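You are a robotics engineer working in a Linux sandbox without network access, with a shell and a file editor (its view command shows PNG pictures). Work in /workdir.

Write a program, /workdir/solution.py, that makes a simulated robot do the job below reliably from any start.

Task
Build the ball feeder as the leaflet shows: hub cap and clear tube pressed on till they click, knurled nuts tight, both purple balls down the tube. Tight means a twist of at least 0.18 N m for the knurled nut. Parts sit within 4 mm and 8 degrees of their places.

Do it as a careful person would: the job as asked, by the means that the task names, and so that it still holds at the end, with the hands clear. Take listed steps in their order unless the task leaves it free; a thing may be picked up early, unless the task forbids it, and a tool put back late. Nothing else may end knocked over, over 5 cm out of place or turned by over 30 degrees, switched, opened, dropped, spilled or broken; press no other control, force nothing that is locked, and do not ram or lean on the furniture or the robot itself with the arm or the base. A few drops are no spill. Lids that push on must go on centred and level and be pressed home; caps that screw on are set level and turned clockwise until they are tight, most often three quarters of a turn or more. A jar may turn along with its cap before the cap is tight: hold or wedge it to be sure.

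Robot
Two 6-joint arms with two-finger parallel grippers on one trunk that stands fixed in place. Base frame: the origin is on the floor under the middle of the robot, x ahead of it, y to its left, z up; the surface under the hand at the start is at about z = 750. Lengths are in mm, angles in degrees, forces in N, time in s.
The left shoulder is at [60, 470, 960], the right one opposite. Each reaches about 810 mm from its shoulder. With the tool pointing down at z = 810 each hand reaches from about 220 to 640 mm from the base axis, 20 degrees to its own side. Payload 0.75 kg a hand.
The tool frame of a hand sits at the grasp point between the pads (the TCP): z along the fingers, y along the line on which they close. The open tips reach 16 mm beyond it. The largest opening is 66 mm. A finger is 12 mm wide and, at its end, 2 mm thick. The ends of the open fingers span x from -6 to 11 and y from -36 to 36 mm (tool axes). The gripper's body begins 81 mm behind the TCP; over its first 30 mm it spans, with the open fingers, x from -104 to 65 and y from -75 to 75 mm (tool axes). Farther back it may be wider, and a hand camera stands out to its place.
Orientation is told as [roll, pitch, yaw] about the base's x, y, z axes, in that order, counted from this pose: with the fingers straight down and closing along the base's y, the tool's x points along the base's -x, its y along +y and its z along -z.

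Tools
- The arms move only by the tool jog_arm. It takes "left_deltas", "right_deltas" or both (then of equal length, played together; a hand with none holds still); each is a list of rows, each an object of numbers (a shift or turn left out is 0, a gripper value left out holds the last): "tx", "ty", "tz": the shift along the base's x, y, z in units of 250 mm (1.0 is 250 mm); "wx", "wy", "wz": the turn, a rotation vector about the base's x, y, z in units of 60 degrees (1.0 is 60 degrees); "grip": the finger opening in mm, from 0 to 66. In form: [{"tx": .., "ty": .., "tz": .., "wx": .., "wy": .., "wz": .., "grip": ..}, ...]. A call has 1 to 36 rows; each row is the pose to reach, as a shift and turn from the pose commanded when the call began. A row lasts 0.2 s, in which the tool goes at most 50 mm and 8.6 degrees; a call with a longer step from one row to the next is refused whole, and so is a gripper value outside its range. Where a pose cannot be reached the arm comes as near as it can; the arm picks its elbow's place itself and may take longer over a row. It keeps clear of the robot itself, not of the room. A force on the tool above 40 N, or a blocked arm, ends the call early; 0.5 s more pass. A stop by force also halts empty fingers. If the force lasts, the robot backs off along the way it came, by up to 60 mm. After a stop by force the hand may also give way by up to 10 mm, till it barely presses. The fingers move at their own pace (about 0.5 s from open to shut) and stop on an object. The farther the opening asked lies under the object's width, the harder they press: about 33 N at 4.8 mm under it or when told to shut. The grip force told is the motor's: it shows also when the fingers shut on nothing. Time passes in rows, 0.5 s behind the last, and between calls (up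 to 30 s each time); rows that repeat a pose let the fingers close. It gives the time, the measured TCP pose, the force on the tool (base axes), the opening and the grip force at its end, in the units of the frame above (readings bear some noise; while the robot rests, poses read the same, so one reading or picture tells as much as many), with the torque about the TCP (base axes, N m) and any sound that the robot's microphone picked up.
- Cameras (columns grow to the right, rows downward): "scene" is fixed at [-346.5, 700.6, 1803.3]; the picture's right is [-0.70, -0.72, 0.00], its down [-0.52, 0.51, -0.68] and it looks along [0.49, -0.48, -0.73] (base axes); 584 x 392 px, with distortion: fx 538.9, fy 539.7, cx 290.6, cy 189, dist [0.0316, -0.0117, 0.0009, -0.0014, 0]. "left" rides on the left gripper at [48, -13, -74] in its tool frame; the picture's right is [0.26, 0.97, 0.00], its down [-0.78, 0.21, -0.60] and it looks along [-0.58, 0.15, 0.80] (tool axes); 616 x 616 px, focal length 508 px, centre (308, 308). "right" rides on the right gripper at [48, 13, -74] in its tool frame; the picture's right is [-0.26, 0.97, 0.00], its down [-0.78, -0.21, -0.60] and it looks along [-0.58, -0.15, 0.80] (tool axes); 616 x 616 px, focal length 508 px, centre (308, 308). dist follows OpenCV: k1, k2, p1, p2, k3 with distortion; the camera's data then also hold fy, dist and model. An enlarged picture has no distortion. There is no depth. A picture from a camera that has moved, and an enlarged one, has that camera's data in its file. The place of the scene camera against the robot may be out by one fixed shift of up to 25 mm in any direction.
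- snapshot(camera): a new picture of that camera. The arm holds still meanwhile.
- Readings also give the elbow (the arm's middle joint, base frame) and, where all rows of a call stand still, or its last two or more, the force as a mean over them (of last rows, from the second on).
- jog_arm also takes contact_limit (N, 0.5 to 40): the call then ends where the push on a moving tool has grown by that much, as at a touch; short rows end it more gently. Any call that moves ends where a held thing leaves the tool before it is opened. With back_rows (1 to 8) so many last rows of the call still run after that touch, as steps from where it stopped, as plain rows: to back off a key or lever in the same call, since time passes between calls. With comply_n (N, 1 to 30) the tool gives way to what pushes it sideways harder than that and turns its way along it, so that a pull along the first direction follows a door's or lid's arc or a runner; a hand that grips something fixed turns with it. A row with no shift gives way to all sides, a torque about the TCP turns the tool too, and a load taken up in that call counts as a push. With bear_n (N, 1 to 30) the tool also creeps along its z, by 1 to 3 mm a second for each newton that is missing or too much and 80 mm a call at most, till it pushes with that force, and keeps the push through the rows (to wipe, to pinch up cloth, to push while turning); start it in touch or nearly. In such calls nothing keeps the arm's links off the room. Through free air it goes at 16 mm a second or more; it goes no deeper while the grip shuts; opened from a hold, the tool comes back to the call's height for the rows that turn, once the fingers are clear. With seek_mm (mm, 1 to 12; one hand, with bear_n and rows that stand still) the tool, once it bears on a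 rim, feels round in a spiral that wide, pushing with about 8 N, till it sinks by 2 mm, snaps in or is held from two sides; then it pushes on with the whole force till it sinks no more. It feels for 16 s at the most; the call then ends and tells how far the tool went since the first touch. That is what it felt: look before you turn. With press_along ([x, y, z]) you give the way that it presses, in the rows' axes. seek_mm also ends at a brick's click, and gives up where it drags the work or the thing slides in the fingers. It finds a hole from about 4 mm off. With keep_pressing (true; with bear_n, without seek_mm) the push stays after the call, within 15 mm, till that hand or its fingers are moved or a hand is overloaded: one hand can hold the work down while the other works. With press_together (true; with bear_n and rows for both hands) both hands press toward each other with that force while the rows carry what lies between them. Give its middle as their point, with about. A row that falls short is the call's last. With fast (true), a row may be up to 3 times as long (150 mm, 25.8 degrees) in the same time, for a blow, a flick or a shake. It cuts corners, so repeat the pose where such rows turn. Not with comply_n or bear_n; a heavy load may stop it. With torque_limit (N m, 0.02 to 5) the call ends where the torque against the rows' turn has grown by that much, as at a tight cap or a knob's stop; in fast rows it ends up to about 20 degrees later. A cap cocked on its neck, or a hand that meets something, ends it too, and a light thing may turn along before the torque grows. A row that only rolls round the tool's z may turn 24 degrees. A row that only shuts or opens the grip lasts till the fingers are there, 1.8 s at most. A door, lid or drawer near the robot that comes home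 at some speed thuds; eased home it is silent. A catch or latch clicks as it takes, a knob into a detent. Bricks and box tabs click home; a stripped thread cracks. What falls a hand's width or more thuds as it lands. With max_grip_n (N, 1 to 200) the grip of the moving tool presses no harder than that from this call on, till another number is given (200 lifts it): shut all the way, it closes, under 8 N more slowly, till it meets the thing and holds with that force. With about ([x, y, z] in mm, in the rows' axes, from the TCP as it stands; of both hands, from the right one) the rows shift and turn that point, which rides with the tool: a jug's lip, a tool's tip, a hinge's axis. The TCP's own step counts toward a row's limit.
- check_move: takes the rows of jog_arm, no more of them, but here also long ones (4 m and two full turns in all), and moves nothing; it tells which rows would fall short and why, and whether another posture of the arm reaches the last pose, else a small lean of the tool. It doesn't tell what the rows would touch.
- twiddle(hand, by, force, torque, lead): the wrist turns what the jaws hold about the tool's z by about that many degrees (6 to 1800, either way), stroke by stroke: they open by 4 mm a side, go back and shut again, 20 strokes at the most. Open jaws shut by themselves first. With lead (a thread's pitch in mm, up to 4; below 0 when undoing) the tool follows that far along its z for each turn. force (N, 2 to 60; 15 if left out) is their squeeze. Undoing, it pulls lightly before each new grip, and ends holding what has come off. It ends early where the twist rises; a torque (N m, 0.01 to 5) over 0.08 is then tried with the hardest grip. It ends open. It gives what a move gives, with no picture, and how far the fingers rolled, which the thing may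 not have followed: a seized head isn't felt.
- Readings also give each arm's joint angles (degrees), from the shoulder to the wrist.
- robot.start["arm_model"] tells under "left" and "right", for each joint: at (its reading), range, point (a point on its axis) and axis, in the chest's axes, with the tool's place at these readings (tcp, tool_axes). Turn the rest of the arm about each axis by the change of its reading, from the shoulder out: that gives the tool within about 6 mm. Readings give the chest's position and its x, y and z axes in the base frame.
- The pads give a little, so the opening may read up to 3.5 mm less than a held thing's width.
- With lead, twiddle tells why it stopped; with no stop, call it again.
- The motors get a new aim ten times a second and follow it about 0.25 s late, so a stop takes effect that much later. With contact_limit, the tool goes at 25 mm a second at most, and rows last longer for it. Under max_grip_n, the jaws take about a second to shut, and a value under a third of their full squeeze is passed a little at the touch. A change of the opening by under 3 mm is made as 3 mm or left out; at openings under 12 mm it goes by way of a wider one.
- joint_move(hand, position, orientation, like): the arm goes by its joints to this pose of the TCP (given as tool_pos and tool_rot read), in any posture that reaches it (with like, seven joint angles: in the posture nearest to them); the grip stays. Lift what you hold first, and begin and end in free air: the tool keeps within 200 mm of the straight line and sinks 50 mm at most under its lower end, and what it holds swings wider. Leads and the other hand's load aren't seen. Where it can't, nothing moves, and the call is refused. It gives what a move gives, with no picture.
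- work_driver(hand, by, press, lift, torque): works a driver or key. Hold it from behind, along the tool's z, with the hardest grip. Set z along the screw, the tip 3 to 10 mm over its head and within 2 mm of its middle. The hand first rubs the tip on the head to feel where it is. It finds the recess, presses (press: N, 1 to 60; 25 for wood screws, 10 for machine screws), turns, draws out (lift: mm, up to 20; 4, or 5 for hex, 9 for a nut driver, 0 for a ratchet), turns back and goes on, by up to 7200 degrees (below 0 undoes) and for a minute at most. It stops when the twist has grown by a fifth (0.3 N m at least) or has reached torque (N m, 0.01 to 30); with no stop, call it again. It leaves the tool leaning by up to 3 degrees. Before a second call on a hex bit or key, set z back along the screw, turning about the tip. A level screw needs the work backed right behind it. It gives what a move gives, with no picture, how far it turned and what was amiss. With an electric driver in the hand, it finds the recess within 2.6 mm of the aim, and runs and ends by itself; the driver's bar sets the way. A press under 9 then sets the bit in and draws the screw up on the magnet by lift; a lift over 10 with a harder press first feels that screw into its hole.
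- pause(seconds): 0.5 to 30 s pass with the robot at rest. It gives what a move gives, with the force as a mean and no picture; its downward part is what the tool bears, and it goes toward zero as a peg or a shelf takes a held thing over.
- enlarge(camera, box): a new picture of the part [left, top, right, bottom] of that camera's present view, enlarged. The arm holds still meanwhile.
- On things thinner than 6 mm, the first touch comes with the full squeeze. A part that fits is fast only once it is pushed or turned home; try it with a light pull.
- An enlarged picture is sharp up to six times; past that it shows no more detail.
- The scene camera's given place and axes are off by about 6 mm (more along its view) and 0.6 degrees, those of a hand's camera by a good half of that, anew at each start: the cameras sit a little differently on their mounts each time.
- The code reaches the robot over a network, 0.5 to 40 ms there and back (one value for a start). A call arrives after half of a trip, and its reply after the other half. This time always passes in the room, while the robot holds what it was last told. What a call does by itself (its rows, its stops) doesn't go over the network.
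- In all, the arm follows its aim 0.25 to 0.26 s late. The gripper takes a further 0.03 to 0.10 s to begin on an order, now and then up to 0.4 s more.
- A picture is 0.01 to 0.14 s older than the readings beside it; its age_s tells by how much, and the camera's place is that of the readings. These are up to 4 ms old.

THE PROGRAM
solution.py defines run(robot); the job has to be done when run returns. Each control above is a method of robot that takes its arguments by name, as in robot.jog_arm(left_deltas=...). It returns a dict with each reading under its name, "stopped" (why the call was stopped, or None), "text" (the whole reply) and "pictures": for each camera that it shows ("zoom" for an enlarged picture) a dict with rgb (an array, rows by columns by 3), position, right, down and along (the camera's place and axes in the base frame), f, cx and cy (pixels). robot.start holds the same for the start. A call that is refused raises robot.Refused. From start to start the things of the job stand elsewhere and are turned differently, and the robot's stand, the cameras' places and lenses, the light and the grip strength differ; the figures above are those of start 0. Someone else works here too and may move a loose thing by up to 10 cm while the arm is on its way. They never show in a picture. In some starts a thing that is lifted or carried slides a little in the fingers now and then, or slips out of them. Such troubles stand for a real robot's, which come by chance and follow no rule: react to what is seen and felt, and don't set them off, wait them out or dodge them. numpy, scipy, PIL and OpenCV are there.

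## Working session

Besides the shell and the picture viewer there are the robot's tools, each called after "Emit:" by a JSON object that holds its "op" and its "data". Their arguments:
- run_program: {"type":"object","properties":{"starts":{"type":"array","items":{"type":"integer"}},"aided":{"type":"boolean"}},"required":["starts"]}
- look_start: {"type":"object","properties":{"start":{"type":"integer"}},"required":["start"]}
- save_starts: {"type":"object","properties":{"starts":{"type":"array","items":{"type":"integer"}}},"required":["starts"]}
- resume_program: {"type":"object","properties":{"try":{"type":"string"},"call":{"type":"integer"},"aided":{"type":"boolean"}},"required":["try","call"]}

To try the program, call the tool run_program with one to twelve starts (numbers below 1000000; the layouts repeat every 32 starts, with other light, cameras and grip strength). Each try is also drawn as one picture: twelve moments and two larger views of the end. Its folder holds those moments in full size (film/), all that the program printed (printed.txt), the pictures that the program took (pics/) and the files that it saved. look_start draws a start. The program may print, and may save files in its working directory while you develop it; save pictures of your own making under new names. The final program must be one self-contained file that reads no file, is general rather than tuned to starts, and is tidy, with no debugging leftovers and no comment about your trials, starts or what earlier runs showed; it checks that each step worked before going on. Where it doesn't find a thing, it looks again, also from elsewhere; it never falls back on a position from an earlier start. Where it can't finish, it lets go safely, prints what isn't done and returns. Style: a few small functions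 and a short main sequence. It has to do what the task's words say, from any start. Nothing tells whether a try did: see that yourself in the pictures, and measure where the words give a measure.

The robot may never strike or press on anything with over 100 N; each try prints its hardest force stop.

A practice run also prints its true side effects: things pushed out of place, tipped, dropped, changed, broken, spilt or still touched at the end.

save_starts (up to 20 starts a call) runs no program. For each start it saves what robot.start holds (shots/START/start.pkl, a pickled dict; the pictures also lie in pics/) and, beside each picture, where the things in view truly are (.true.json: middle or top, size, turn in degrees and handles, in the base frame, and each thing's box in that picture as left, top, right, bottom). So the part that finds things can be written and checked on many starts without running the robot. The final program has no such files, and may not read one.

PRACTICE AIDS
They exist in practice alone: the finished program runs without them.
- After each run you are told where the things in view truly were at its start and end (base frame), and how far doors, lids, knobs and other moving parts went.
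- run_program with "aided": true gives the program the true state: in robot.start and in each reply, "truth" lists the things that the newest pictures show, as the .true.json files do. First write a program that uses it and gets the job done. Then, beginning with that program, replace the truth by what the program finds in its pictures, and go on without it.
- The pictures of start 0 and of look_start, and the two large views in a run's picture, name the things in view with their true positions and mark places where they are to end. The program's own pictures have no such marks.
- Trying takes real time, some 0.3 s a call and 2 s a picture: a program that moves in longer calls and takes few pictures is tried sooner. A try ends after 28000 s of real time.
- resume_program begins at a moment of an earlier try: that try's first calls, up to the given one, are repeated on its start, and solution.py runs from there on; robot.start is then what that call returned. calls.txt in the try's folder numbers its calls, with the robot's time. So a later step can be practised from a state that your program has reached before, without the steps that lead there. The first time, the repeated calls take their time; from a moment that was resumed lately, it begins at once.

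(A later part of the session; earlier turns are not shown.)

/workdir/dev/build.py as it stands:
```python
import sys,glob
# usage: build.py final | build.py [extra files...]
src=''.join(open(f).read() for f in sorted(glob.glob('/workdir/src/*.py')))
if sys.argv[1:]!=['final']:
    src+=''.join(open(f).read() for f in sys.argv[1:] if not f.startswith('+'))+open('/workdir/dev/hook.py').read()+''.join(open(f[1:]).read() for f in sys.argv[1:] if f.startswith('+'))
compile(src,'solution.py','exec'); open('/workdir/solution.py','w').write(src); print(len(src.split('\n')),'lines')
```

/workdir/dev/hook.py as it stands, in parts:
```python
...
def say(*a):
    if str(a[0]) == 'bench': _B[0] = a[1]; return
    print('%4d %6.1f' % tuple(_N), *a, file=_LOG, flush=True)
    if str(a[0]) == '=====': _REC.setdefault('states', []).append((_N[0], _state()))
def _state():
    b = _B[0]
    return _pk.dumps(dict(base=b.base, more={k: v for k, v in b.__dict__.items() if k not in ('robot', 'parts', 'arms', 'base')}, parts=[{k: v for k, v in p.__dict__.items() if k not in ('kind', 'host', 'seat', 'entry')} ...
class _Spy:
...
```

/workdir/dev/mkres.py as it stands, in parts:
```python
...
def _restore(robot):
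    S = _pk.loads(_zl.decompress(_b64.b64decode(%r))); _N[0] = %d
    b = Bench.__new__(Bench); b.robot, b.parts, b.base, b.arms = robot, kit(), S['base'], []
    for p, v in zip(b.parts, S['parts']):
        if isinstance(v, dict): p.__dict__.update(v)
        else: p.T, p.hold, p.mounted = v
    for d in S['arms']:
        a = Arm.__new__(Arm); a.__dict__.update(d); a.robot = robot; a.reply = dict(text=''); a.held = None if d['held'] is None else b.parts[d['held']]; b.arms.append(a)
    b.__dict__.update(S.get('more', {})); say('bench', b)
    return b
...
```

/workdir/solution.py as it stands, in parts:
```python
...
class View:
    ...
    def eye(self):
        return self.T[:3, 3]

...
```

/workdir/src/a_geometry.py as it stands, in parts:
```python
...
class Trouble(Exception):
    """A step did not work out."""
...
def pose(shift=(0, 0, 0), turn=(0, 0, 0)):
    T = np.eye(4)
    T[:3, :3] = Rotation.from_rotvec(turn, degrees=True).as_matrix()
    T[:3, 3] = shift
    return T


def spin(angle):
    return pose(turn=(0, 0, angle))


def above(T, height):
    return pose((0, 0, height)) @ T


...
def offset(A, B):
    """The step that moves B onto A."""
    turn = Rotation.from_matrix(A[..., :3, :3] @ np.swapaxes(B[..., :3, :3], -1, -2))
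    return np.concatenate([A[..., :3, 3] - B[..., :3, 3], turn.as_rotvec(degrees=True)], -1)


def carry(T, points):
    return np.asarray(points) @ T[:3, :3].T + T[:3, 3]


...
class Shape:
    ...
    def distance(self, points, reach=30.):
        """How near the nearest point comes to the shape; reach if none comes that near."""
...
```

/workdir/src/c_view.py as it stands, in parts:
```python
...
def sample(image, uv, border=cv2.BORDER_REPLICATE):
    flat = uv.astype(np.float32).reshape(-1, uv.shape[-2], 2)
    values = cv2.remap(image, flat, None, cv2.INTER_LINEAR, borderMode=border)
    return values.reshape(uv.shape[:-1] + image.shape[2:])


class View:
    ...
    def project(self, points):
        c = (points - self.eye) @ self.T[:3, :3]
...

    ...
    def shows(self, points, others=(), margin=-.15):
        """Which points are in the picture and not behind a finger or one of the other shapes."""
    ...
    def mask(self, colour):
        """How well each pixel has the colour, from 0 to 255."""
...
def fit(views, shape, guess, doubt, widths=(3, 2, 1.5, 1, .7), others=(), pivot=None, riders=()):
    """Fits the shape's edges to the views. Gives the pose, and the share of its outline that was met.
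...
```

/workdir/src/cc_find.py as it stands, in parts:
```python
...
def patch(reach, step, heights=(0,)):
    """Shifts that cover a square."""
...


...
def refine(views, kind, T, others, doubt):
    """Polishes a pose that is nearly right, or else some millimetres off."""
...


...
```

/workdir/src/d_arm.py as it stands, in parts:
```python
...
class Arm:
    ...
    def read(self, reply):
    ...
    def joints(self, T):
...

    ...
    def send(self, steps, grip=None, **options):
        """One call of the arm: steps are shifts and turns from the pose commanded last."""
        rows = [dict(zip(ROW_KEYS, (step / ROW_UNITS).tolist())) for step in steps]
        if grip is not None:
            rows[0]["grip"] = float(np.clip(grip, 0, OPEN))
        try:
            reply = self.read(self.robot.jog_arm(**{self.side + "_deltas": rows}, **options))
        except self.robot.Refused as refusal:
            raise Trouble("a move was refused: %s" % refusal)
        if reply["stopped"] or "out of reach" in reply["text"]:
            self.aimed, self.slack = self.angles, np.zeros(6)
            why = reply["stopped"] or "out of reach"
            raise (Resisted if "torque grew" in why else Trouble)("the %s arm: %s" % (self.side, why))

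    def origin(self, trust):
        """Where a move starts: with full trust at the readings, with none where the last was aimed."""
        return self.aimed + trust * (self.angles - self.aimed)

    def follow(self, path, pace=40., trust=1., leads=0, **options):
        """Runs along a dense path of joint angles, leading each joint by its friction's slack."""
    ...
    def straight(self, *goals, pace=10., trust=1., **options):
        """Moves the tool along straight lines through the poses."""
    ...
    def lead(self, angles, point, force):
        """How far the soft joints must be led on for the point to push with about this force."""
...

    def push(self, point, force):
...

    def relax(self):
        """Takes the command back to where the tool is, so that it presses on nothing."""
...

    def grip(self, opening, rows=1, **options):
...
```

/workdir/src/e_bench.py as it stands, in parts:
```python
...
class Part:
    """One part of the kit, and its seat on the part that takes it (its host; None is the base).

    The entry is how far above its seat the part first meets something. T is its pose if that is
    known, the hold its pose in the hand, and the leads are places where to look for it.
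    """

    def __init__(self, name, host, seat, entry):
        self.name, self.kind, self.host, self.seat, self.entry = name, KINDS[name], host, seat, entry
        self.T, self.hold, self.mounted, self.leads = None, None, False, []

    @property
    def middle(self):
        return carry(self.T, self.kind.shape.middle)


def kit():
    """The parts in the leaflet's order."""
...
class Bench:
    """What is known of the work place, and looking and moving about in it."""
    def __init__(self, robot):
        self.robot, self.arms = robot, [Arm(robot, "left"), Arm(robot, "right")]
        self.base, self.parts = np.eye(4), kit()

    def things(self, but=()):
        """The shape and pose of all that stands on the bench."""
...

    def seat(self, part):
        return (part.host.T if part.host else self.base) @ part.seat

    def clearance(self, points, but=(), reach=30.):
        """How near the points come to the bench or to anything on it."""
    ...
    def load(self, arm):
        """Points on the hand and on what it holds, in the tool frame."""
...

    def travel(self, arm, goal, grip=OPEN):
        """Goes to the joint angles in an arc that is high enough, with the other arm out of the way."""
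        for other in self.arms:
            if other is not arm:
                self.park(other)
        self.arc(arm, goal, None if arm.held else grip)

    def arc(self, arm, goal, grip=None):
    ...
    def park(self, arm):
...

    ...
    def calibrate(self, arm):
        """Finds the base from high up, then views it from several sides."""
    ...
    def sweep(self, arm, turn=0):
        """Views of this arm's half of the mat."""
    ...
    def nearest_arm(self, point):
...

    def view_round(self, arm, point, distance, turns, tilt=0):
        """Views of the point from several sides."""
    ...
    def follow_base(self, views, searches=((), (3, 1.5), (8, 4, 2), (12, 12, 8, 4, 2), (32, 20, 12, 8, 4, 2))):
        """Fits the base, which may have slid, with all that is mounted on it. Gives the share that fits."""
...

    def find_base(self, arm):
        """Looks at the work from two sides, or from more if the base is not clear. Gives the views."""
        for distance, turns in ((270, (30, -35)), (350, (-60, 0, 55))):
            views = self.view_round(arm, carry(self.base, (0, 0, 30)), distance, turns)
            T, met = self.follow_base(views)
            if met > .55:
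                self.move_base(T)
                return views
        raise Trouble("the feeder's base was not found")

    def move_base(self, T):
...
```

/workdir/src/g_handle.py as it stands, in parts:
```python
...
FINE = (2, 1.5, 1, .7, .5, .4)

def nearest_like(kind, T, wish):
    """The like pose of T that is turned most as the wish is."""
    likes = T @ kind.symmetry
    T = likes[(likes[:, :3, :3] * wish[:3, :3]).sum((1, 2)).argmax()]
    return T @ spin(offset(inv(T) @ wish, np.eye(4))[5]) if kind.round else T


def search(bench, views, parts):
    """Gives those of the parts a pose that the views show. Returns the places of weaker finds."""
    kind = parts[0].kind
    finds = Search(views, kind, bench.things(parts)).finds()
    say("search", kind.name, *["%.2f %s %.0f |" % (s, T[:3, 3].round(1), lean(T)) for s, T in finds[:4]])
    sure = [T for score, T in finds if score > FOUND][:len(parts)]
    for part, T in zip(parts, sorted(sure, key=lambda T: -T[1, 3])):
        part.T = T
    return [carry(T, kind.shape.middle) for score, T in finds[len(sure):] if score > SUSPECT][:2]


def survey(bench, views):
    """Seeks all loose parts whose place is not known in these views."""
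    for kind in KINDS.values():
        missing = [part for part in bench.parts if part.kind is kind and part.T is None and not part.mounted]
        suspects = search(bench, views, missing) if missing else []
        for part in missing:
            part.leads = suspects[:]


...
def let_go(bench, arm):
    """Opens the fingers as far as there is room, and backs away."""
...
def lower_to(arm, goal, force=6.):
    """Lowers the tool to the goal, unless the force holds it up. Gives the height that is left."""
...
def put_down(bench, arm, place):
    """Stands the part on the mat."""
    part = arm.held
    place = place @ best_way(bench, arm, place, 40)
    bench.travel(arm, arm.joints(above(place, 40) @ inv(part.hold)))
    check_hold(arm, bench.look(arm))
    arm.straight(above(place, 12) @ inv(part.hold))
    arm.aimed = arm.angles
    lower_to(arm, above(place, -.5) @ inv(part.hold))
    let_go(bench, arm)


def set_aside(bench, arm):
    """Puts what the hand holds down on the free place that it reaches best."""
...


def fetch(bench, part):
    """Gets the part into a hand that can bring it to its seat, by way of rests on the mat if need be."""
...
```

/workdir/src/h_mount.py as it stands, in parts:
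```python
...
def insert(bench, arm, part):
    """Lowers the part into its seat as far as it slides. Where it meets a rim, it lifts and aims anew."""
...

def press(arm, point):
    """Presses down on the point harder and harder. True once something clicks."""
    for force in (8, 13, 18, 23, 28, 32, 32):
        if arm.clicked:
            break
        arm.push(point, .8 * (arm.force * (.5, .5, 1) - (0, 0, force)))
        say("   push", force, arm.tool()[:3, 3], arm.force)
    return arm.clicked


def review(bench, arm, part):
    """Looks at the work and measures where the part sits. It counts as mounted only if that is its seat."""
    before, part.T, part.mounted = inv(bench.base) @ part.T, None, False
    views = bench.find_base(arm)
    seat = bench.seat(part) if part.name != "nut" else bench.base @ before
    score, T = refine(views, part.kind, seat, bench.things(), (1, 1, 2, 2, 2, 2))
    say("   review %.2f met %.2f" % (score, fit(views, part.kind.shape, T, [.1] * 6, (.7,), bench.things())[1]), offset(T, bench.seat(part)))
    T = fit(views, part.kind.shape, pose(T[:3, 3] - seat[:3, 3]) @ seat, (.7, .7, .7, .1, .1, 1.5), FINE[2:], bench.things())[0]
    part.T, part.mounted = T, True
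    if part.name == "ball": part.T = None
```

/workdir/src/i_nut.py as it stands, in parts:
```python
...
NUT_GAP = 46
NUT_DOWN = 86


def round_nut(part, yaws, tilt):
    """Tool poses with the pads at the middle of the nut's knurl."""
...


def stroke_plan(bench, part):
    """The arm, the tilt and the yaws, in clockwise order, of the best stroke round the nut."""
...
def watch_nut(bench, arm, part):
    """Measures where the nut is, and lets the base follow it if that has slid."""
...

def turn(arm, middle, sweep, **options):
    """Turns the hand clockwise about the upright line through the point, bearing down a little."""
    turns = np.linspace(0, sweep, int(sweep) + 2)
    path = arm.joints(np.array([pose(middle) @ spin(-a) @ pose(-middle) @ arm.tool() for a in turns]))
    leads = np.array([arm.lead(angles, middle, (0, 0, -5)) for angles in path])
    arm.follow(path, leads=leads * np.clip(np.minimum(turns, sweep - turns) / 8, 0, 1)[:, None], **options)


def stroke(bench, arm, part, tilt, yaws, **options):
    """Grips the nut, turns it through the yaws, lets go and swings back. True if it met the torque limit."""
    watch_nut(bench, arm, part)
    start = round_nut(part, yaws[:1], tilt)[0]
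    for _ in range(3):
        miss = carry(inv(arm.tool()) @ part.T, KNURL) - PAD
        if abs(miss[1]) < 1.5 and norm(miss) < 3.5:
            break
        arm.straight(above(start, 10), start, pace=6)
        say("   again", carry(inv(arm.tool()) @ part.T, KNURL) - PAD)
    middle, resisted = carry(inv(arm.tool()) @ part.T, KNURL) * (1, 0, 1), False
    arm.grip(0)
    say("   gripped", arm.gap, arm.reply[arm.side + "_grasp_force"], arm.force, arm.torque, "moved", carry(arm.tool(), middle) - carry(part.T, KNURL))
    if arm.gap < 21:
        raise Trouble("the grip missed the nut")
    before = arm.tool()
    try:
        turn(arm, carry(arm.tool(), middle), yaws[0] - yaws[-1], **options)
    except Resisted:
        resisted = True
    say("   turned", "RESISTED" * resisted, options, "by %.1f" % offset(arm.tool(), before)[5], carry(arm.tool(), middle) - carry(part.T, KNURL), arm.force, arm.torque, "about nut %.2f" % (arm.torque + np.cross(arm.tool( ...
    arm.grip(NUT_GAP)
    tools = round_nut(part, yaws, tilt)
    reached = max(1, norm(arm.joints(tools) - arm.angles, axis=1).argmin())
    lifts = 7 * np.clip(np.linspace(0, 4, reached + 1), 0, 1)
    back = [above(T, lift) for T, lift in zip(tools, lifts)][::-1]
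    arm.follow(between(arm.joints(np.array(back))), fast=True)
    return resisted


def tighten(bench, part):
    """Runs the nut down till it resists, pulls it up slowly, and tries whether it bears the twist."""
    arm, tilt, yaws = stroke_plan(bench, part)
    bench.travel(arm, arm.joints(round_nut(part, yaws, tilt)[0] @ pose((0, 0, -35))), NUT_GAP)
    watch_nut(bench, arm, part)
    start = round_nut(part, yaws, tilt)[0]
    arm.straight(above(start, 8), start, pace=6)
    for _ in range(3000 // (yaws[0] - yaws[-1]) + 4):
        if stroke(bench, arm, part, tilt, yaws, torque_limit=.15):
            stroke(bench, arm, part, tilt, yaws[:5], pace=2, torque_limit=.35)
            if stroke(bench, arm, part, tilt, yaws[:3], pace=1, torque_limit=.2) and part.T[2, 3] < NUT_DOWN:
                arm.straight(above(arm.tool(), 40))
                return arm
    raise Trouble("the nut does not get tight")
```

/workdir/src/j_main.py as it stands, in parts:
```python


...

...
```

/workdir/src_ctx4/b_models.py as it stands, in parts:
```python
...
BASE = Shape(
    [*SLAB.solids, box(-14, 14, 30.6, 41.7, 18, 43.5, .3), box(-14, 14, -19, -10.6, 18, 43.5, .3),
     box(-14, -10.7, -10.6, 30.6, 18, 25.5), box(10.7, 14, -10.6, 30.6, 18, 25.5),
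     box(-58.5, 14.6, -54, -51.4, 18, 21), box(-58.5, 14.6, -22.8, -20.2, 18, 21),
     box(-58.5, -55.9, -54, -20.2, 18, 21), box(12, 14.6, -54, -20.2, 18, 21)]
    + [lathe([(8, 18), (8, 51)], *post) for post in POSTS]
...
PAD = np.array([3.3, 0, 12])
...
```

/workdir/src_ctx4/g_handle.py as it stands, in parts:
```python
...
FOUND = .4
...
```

```bash
cd /workdir; export OMP_NUM_THREADS=1; cp -r src src_ctx5; python3 - <<'E'
import re
def sub(f,a,b):
    s=open(f).read(); assert s.count(a)==1,(f,a,s.count(a)); open(f,'w').write(s.replace(a,b))
# nut
f='src/i_nut.py'
sub(f,'''NUT_DOWN = 86
''','''NUT_DOWN = 86  # a nut that stands higher than this is not on the bridge yet
''')
sub(f,'''def turn(arm, middle, sweep, **options):
    """Turns the hand clockwise about the upright line through the point, bearing down a little."""
    turns = np.linspace(0, sweep, int(sweep) + 2)
    path = arm.joints(np.array([pose(middle) @ spin(-a) @ pose(-middle) @ arm.tool() for a in turns]))
    leads = np.array([arm.lead(angles, middle, (0, 0, -5)) for angles in path])
    arm.follow(path, leads=leads * np.clip(np.minimum(turns, sweep - turns) / 8, 0, 1)[:, None], **options)
''','''def turn(arm, middle, sweep, aside, **options):
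    """Turns the hand clockwise about the upright line through the point, bearing down and aside."""
    turns = np.linspace(0, sweep, int(sweep) + 2)
    ramp = np.clip(np.minimum(turns, sweep - turns) / 8, 0, 1)
    path = arm.joints(np.array([pose(middle + aside * min(a / 30, 1)) @ spin(-a) @ pose(-middle) @ arm.tool()
                                for a in turns]))
    leads = np.array([arm.lead(angles, middle, (0, 0, -5)) for angles in path])
    arm.follow(path, leads=leads * ramp[:, None], **options)
''')
sub(f,'''    before = arm.tool()
    try:
        turn(arm, carry(arm.tool(), middle), yaws[0] - yaws[-1], **options)
''','''    say("   before", _keep(arm.tool()))
    homeward = (part.seat - part.T)[:3, 3] * (.5, .5, 0)  # strokes tend to drag the base along
    try:
        turn(arm, carry(arm.tool(), middle), yaws[0] - yaws[-1], homeward / max(1, norm(homeward) / 4), **options)
''')
sub(f,'offset(arm.tool(), before)[5]','offset(arm.tool(), _KEPT[0])[5]')
s=open(f).read(); s=s[:s.index('def tighten(')]+'''def pull_up(bench, arm, part, tilt, yaws):
    """Two slow, short strokes and a trial. True if the nut then bears the twist that is asked for."""
    for _ in range(2):
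        stroke(bench, arm, part, tilt, yaws[:4], pace=2, torque_limit=.4)
    return stroke(bench, arm, part, tilt, yaws[:4], pace=1.5, torque_limit=.19)


def tighten(bench, part):
    """Runs the nut down till it is on the bridge and resists, or goes no deeper though the pads turn."""
    say("=====", "tighten")
    arm, tilt, yaws = stroke_plan(bench, part)
    bench.travel(arm, arm.joints(round_nut(part, yaws, tilt)[0] @ pose((0, 0, -35))), NUT_GAP)
    watch_nut(bench, arm, part)
    start = round_nut(part, yaws, tilt)[0]
    arm.straight(above(start, 8), start, pace=6)
    heights, two_turns = [], 720 // (yaws[0] - yaws[-1]) + 2
    while len(heights) < two_turns or heights[-two_turns] - heights[-1] > .5:
        down = part.T[2, 3] < NUT_DOWN
        resisted = stroke(bench, arm, part, tilt, yaws, torque_limit=.15 if down else .3)
        heights.append(part.T[2, 3])
        if down and resisted and pull_up(bench, arm, part, tilt, yaws):
            break
    arm.straight(above(arm.tool(), 40))
    review(bench, arm, part)
    if part.T[2, 3] > NUT_DOWN:
        part.mounted = part.T[2, 3] < part.seat[2, 3] - 1.5
        raise Trouble("the nut does not run down")
'''
open(f,'w').write(s)
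# mount
f='src/h_mount.py'
s=open(f).read(); s=s[:s.index('def press(')]+'''def press(arm, point):
    """Presses down on the point harder and harder. True once something clicks."""
    lowest = arm.tool()[2, 3] - 8
    for force in (8, 13, 18, 23, 28, 32, 32):
        if arm.clicked or arm.tool()[2, 3] < lowest:
            break
        arm.push(point, .8 * (arm.force * (.5, .5, 1) - (0, 0, force)))
        say("   push", force, arm.tool()[:3, 3], arm.force)
    return arm.clicked


def review(bench, arm, part):
    """Looks at the work and measures where the part sits. It counts as mounted only if that is its seat."""
    kind, height = part.kind, part.T[2, 3]
    part.T, part.mounted = None, False
    views = bench.find_base(arm)
    seat, others = bench.seat(part), bench.things()
    if part.name == "nut":
        seat[2, 3] = min(height, seat[2, 3])
    for turns in ((), (-70, 0, 70)):
        views += bench.view_round(arm, seat[:3, 3], 220, turns)
        score, T = refine(views, kind, seat, others, (1, 1, 2, 2, 2, 2))
        say("   review %.2f met %.2f" % (score, fit(views, kind.shape, T, [.1] * 6, (.7,), others)[1]), offset(T, bench.seat(part)))
        step = offset(T, seat)
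        seated = norm(step[:3]) < 3 and norm(step[3:]) < 5
        if seated and (score > FOUND or fit(views, kind.shape, T, [.1] * 6, (.7,), others)[1] > .6):
            part.T = fit(views, kind.shape, pose(step[:3]) @ seat, (.7, .7, .7, .1, .1, 1.5), FINE[2:], others)[0]
            part.mounted = True
            return
    part.T, part.leads = T if score > FOUND else None, [seat[:3, 3]]
    raise Trouble("the %s does not sit in its place" % part.name)


def review_balls(bench, arm, tube):
    """Looks for the upper ball at the foot of the tube: it stands that high only on the lower one."""
    views = bench.find_base(arm)
    for turns in ((), (-60, 0, 60)):
        views += bench.view_round(arm, tube.T[:3, 3], 200, turns, 15)
        crown = carry(tube.T, patch(3, 1.5, (9,)))
        shares = [sample(view.mask("lilac"), view.project(crown)).mean() / 255
                  for view in views if view.shows(crown, bench.things([tube])).all()]
        say("   balls", np.array(shares))
        if shares and np.median(shares) > .5:
            return
    raise Trouble("the tube does not show both balls")


def mount(bench, part):
    """Fetches the part, puts it in its place, and checks that it is there."""
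    say("=====", part.name)
    arm = fetch(bench, part)
    arm.clicked = False
    insert(bench, arm, part)
    home = part.name not in ("cap", "tube") or press(arm, bench.seat(part)[:3, 3])
    let_go(bench, arm)
    if not home:
        raise Trouble("the %s did not click" % part.name)
    if part.name != "ball":
        review(bench, arm, part)
        return
    part.T, part.leads = None, []
    if part is bench.parts[-1]:
        review_balls(bench, arm, part.host)
    part.mounted = True
'''
open(f,'w').write(s)
sub('src/c_view.py','''    "grey":''','''    "lilac": [(.02, 9, .15, 9, -9, 9)],
    "grey":''')
f='src/g_handle.py'
sub(f,'''            part.T = None
            search(bench, views, [part])
''','''            known, part.T = part.T, None
            if known is not None and BASE.distance(carry(inv(bench.base) @ known, part.kind.skin)) < 5:
                score, T = refine(views, part.kind, known, bench.things(), (2, 2, 2, 3, 3, 3))
                part.T = T if score > FOUND else None
            if part.T is None:
                search(bench, views, [part])
''')
sub(f,'''    lower_to(arm, above(place, -.5) @ inv(part.hold))
''','''    if lower_to(arm, above(place, -.5) @ inv(part.hold)) > 8:
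        raise Trouble("something lies under the " + part.name)
''')
open('src/j_main.py','w').write('''

# ---------------------------------------------------------------- the job

TRIES = 7


def free_hand(bench, arm):
    """Lets the hand press on nothing and raises it, opened unless it still holds its part."""
    arm.aimed, arm.slack = arm.angles, np.zeros(6)
    arm.read(bench.robot.pause(seconds=1))
    arm.relax()
    part = arm.held
    if part and arm.gap < part.width - 4:
        say("   LOST", part.name, arm.gap, arm.tool()[:3, 3])
        arm.held, part.leads = None, [carry(arm.tool(), PAD) * (1, 1, 0)] + part.leads
    tool = arm.tool()
    if bench.clearance(carry(tool, bench.load(arm))) < 20:
        if arm.held:
            arm.straight(above(tool, part.entry + 25), pace=7)
        else:
            arm.grip(max(arm.gap, min(arm.gap + 10, NUT_GAP)))
            arm.straight(tool @ pose((0, 0, -15)), above(tool @ pose((0, 0, -45)), 25))


def recover(bench, part, thorough):
    """Frees the hands after trouble, and finds out how the work stands."""
    for arm in bench.arms:
        free_hand(bench, arm)
    arm = next((arm for arm in bench.arms if arm.held), bench.nearest_arm(bench.seat(part)[:3, 3]))
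    if part.mounted:
        review(bench, arm, part)
    else:
        bench.find_base(arm)
    if thorough:
        views = [view for arm in bench.arms for view in bench.sweep(arm)]
        for other in bench.parts:
            if other is not part and not other.mounted:
                other.T = None
        survey(bench, views)
    if arm.held:
        set_aside(bench, arm)


def explore(bench):
    """Calibrates both arms and finds the base and the parts."""
    views = [view for arm in bench.arms for view in bench.calibrate(arm)]
    bench.move_base(bench.follow_base(views)[0])
    survey(bench, views)


def install(bench, part):
    """Does one step of the leaflet, and tries again after trouble. True once it is done."""
    for attempt in range(TRIES):
        try:
            if attempt:
                recover(bench, part, attempt % 3 == 0)
            if not part.mounted:
                mount(bench, part)
            if part.name == "nut":
                tighten(bench, part)
            return True
        except (Trouble, ValueError) as trouble:
            say("TROUBLE", _tb.format_exc() if isinstance(trouble, ValueError) else trouble)
            print("%s: %s" % (part.name, trouble))
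    return False


def clear_hands(bench):
    """Puts down what a hand still holds, and takes both arms away from the work."""
    for _ in range(3):
        try:
            for arm in bench.arms:
                free_hand(bench, arm)
                if arm.held:
                    set_aside(bench, arm)
            for arm in bench.arms:
                bench.park(arm)
            return
        except (Trouble, ValueError) as trouble:
            print("While clearing the hands:", trouble)


def run(robot):
    bench = Bench(robot)
    say("bench", bench)
    to_do = list(bench.parts)
    try:
        explore(bench)
    except Trouble as trouble:
        print(trouble)
    else:
        while to_do and install(bench, to_do[0]):
            to_do.pop(0)
    clear_hands(bench)
    print("Not done: " + ", ".join(part.name for part in to_do) if to_do else "The ball feeder is built.")
''')
h=open('dev/hook.py').read()
if '_KEPT' not in h:
    h=h.replace("def _state():","_KEPT = [None]\ndef _keep(x): _KEPT[0] = x; return ''\ndef _state():")
    open('dev/hook.py','w').write(h)
E
sed -i 's/    say("   before", _keep(arm.tool()))/    say("   before" + _keep(arm.tool()))/' src/i_nut.py; cat dev/t12.py | head -40; grep -a "stopped\|stop" runs/0{13,14,15,16,17}*/log.txt | cut -c1-250 | head
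```

```text
# offline planner test with the true layouts
exec(open('/workdir/dev/off.py').read())
import lay
NAMES={'servo':'servo','chute':'ball chute','shelf':'shelf plate','wheel':'pocket wheel','cap':'hub cap','bridge':'tube bridge','nut':'knurled nut','tube':'clear tube','ball':'purple ball'}
class R: pass
def mock(s):
    r=R(); r.start=pickle.load(open('/workdir/shots/%d/start.pkl'%s,'rb')); bench=Bench(r); TT=lay.things(s); b=[t for t in TT if t['name']=='feeder base'][0]['centre']; o=np.array([b[0],b[1],757])
    for arm in bench.arms: arm.calibration[12:15]=arm.shoulder-o
    for p in bench.parts:
        c=[t for t in TT if t['name']==NAMES[p.name]]
        if not c: p.T=resting(p.kind.shape,np.eye(4),(-150,0)); continue
        t=c[0]; TT.remove(t); tilt=t['tilt']
        turn=spin(t['yaw']+(90 if p.name in('tube',) else 0))@pose(turn=(tilt if tilt>10 else 0,0,0))
        p.T=resting(p.kind.shape,turn,np.array(t['centre'])-o)
        if p.name=='shelf': p.T=above(p.T,8)
    return bench
if __name__=='__main__':
  for s in map(int,sys.argv[1:]):
    bench=mock(s); print('start',s)
    for p in bench.parts:
        t0=time.time()
        try: plan(bench,p)
        except Trouble as e: print('  !!',e)
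        if time.time()-t0>1: print('   %.1fs'%(time.time()-t0))
        p.T=bench.seat(p); p.mounted=True
        if p.name=='ball': p.T=None
runs/014_start0/log.txt: 328  551.3     jog_arm {'torque_limit': 0.3} | stopped in row 17 (left hand): the held thing left the tool; the commanded pose is now the measured one
runs/014_start0/log.txt: 328  551.3    stop the left arm was stopped: stopped in row 17 (left hand): the held thing left the tool; the commanded pose is now the measured one
runs/016_start0/log.txt: 335  568.6     jog_arm {'torque_limit': 0.2} | stopped in row 5 (left hand): the torque grew by the amount asked; the commanded pose is now the measured one
runs/016_start0/log.txt: 335  568.6    STOP the left arm was stopped: stopped in row 5 (left hand): the torque grew by the amount asked; the commanded pose is now the measured one [ 0.6 -0.7  4.9] [ 0.02  0.05 -0.26]
runs/017_start0/log.txt: 310  486.2     jog_arm {'bear_n': 8, 'seek_mm': 4, 'press_along': [-0.0021919989609545487, 0.0014833707621700097, -0.9999964973697343]} | the right tool went since the first touch: [-4.9, -2.0, -9.9] | stopped in row 3 (right
runs/017_start0/log.txt: 310  486.2 trouble the right arm: stopped in row 3 (right hand): it sank and bears again, or is held from two sides; the commanded pose is now the measured one
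runs/017_start0/log.txt: 453  712.8     jog_arm {'torque_limit': 0.15} | stopped in row 14 (right hand): the torque grew by the amount asked; the commanded pose is now the measured one
runs/017_start0/log.txt: 458  721.9     jog_arm {'torque_limit': 0.35} | stopped in row 14 (right hand): the torque grew by the amount asked; the commanded pose is now the measured one
runs/017_start0/log.txt: 463  733.7     jog_arm {'torque_limit': 0.2} | stopped in row 22 (right hand): the torque grew by the amount asked; the commanded pose is now the measured one
```

```bash
cd /workdir; export OMP_NUM_THREADS=1; cat > dev/ed.py <<'E'
def sub(f,a,b):
    f='/workdir/src/'+f if '/' not in f else f
    s=open(f).read(); assert s.count(a)==1,(f,a,s.count(a)); open(f,'w').write(s.replace(a,b))
E
python3 - <<'E'
exec(open('dev/ed.py').read())
f='e_bench.py'
sub(f,'''    known, the hold its pose in the hand, and the leads are places where to look for it.
''','''    known, the hold its pose in the hand, and the leads are places where to look for it.
    It is placed once it was let go on its seat, and mounted once it was seen there.
''')
sub(f,'''        self.T, self.hold, self.mounted, self.leads = None, None, False, []
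''','''        self.T, self.hold, self.leads = None, None, []
        self.placed = self.mounted = False
''')
sub(f,'''        self.base, self.parts = np.eye(4), kit()
''','''        self.base, self.parts, self.busy = np.eye(4), kit(), self.arms[0]
''')
sub(f,'''        self.arc(arm, goal, None if arm.held else grip)
''','''        self.busy = arm
        self.arc(arm, goal, None if arm.held else grip)
''')
sub(f,'def find_base(self, arm):','def find_base(self):')
sub(f,'self.view_round(arm, carry(self.base, (0, 0, 30))','self.view_round(self.busy, carry(self.base, (0, 0, 30))')
sub(f,'''    def seat(self, part):''','''    def loose(self):
        """The parts that are neither placed nor in a hand."""
        return [p for p in self.parts if not p.placed and all(arm.held is not p for arm in self.arms)]

    def seat(self, part):''')
sub('g_handle.py','[part for part in bench.parts if part.kind is kind and part.T is None and not part.mounted]','[part for part in bench.loose() if part.kind is kind and part.T is None]')
sub('d_arm.py','''            raise (Resisted if "torque grew" in why else Trouble)("the %s arm: %s" % (self.side, why))
''','''            raise (Resisted if "torque grew" in why else Trouble)("the %s arm: %s" % (self.side, why))
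        if self.lost_hold():
            raise Trouble("the %s slipped out of the fingers" % self.held.name)

    def lost_hold(self):
        return self.held is not None and self.gap < self.held.width - 4
''')
f='h_mount.py'
sub(f,'bench.find_base(arm)\n\n\ndef insert','bench.find_base()\n\n\ndef insert')
s=open('src/'+f).read(); s=s[:s.index('def review(')]+'''def mount(bench, part):
    """Fetches the part and puts it on its seat."""
    say("=====", part.name)
    arm = fetch(bench, part)
    arm.clicked = False
    insert(bench, arm, part)
    part.placed = part.name not in ("cap", "tube") or press(arm, bench.seat(part)[:3, 3])
    let_go(bench, arm)
    if not part.placed:
        raise Trouble("the %s did not click" % part.name)


def review(bench, part):
    """Looks at the work and measures where the part sits. Trouble if that is not its seat."""
    kind, part.mounted = part.kind, False
    views = bench.find_base()
    seat, others = bench.seat(part), bench.things([part])
    if part.name == "nut":
        seat[2, 3] = min(part.T[2, 3], seat[2, 3])
    for turns in ((), (-70, 0, 70)):
        views += bench.view_round(bench.busy, seat[:3, 3], 220, turns)
        score, T = refine(views, kind, seat, others, (1, 1, 2, 2, 2, 2))
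        say("   review %.2f met %.2f" % (score, fit(views, kind.shape, T, [.1] * 6, (.7,), others)[1]), offset(T, bench.seat(part)))
        step = offset(T, seat)
        seated = norm(step[:3]) < 3 and norm(step[3:]) < 5
        if seated and (score > FOUND or fit(views, kind.shape, T, [.1] * 6, (.7,), others)[1] > .6):
            part.T = fit(views, kind.shape, pose(step[:3]) @ seat, (.7, .7, .7, .1, .1, 1.5), FINE[2:], others)[0]
            part.mounted = True
            return
    part.T, part.placed, part.leads = T if score > FOUND else None, False, [seat[:3, 3]]
    raise Trouble("the %s does not sit in its place" % part.name)


def review_balls(bench, ball):
    """Looks for the last ball at the foot of the tube: it stands that high only on top of the first."""
    ball.T, ball.leads, tube = None, [], ball.host
    if ball is not bench.parts[-1]:
        return
    views = bench.find_base()
    for turns in ((), (-60, 0, 60)):
        views += bench.view_round(bench.busy, tube.T[:3, 3], 200, turns, 15)
        crown = carry(tube.T, patch(3, 1.5, (9,)))
        shares = [sample(view.mask("lilac"), view.project(crown)).mean() / 255
                  for view in views if view.shows(crown, bench.things([tube])).all()]
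        say("   balls", np.array(shares))
        if shares and np.median(shares) > .5:
            return
    ball.placed = False
    raise Trouble("the tube does not show both balls")
'''
open('src/'+f,'w').write(s)
f='i_nut.py'
sub(f,'''    review(bench, arm, part)
    if part.T[2, 3] > NUT_DOWN:
        part.mounted = part.T[2, 3] < part.seat[2, 3] - 1.5
''','''    review(bench, part)
    if part.T[2, 3] > NUT_DOWN:
        part.placed = part.mounted = part.T[2, 3] < part.seat[2, 3] - 1.5
''')
f='j_main.py'
sub(f,'''    arm.aimed, arm.slack = arm.angles, np.zeros(6)
    arm.read(bench.robot.pause(seconds=1))
    arm.relax()
    part = arm.held
    if part and arm.gap < part.width - 4:
        say("   LOST", part.name, arm.gap, arm.tool()[:3, 3])
        arm.held, part.leads = None, [carry(arm.tool(), PAD) * (1, 1, 0)] + part.leads
    tool = arm.tool()
''','''    arm.read(bench.robot.pause(seconds=1))
    part, tool = arm.held, arm.tool()
    if arm.lost_hold():
        say("   LOST", part.name, arm.gap, arm.tool()[:3, 3])
        arm.held, part.leads = None, [carry(tool, PAD) * (1, 1, 0)] + part.leads
    arm.relax()
''')
s=open('src/'+f).read(); a=s.index('def recover('); b=s.index('def explore(')
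s=s[:a]+'''def recover(bench, thorough):
    """Frees the hands after trouble, and finds out how the work stands."""
    for arm in bench.arms:
        free_hand(bench, arm)
    bench.find_base()
    if thorough:
        views = [view for arm in bench.arms for view in bench.sweep(arm)]
        for part in bench.loose():
            part.T = None
        survey(bench, views)
    for arm in bench.arms:
        if arm.held:
            set_aside(bench, arm)


'''+s[b:]
open('src/'+f,'w').write(s)
sub(f,'''                recover(bench, part, attempt % 3 == 0)
            if not part.mounted:
                mount(bench, part)
''','''                recover(bench, thorough=attempt % 3 == 0)
            if not part.placed:
                mount(bench, part)
            (review_balls if part.name == "ball" else review)(bench, part)
''')
h=open('dev/hook.py').read()
h=h.replace("if k not in ('robot', 'parts', 'arms', 'base')}","if k not in ('robot', 'parts', 'arms', 'base', 'busy')}, busy=b.arms.index(b.busy)")
open('dev/hook.py','w').write(h)
h=open('dev/mkres.py').read()
h=h.replace("b.__dict__.update(S.get('more', {}));","b.__dict__.update(S.get('more', {})); b.busy = b.arms[S.get('busy', 0)];")
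open('dev/mkres.py','w').write(h)
E
python3 dev/build.py; python3 -m pyflakes solution.py 2>&1 | head
```

```text
1832 lines
python3.13: No module named pyflakes
```

```bash
cd /workdir; export OMP_NUM_THREADS=1; python3 - <<'E'
exec(open('dev/ed.py').read())
sub('e_bench.py','''    def seat(self, part):''','''    def perched(self, part):
        """Whether the part was last seen up on the work."""
        return part.T is not None and BASE.distance(carry(inv(self.base) @ part.T, part.kind.skin)) < 5

    def seat(self, part):''')
sub('g_handle.py','''            known, part.T = part.T, None
            if known is not None and BASE.distance(carry(inv(bench.base) @ known, part.kind.skin)) < 5:
                score, T = refine(views, part.kind, known, bench.things(), (2, 2, 2, 3, 3, 3))
                part.T = T if score > FOUND else None
            if part.T is None:
                search(bench, views, [part])
''','''            if bench.perched(part):
                score, part.T = refine(views, part.kind, part.T, bench.things([part]), (2, 2, 2, 3, 3, 3))
                if score > FOUND:
                    return
            part.T = None
            search(bench, views, [part])
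''')
sub('j_main.py','''            part.T = None
''','''            if not bench.perched(part):
                part.T = None
''')
E
cat > dev/lint.py <<'E'
import symtable,builtins,sys,ast
src=open('/workdir/solution.py').read(); top=symtable.symtable(src,'s','exec')
G={s.get_name() for s in top.get_symbols() if s.is_assigned() or s.is_imported() or s.is_namespace()}|set(dir(builtins))
used=set()
def walk(t):
    for s in t.get_symbols():
        if s.is_referenced() and (s.is_global() or t is top):
            used.add(s.get_name())
            if s.get_name() not in G: print('undefined',s.get_name(),'in',t.get_name())
        if t.get_type()=='function' and s.is_local() and not s.is_referenced() and not s.get_name().startswith('_') and not any(s.get_name() in [x.get_name() for x in c.get_symbols()] for c in t.get_children()): print('unused local',s.get_name(),'in',t.get_name())
    for c in t.get_children(): walk(c)
walk(top)
print('unused globals',[s.get_name() for s in top.get_symbols() if s.get_name() not in used and s.get_name()!='run'])
tree=ast.parse(src); attrs={n.attr for n in ast.walk(tree) if isinstance(n,ast.Attribute)}
print('unused methods',[f.name for c in tree.body if isinstance(c,ast.ClassDef) for f in c.body if isinstance(f,ast.FunctionDef) and f.name not in attrs and not f.name.startswith('_')])
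E
python3 dev/build.py; python3 dev/lint.py
```

```text
1837 lines
unused local frame in __init__
unused local bevel in box
unused local low in box
unused local high in box
unused local x in lathe
unused local y in lathe
unused local angles in lathe
unused local .0 in genexpr
unused local gap in hand_skin
unused local features in mask
unused local .0 in genexpr
unused local .0 in genexpr
unused local .0 in genexpr
unused local .0 in genexpr
unused local slope in rough_camera
unused local weight in rough_camera
unused local heights in patch
unused local others in best_views
unused local points in best_views
unused local T in agreement
unused local others in agreement
unused local shifts in agreement
unused local band in agreement
unused local .0 in genexpr
unused local .0 in genexpr
unused local self in support
unused local .0 in genexpr
unused local views in guesses
unused local spot in guesses
unused local shifts in guesses
unused local .0 in genexpr
unused local .0 in genexpr
unused local kind in marked
unused local T in marked
unused local step in between
unused local .0 in genexpr
unused local marks in follow
unused local local in lead
unused local hiding in shift_base
unused local .0 in genexpr
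unused local .0 in genexpr
unused local but in things
unused local .0 in genexpr
unused local self in load
unused local load in arc
unused local yaw in aim
unused local tilt in aim
unused local self in look
unused local self in anchor
unused local arm in reach_costs
unused local kind in survey
unused local crown in review_balls
unused local part in round_nut
unused local tilt in round_nut
unused local middle in turn
unused local aside in turn
unused local .0 in genexpr
unused local s in _place2
unused globals ['FINGER_ROOT', 'nearest_like', '_os', '_TRUTH', 'a', 'b']
unused methods []
```

```bash
cd /workdir; sed -i "/unused local/d" dev/lint.py; python3 - <<'E'
s=open('/workdir/src/g_handle.py').read(); a=s.index('def nearest_like('); b=s.index('def search(')
open('/workdir/src/g_handle.py','w').write(s[:a]+s[b:])
E
python3 dev/build.py; python3 dev/lint.py
```

```text
1830 lines
unused globals ['FINGER_ROOT', '_os', '_TRUTH', 'a', 'b']
unused methods []
```

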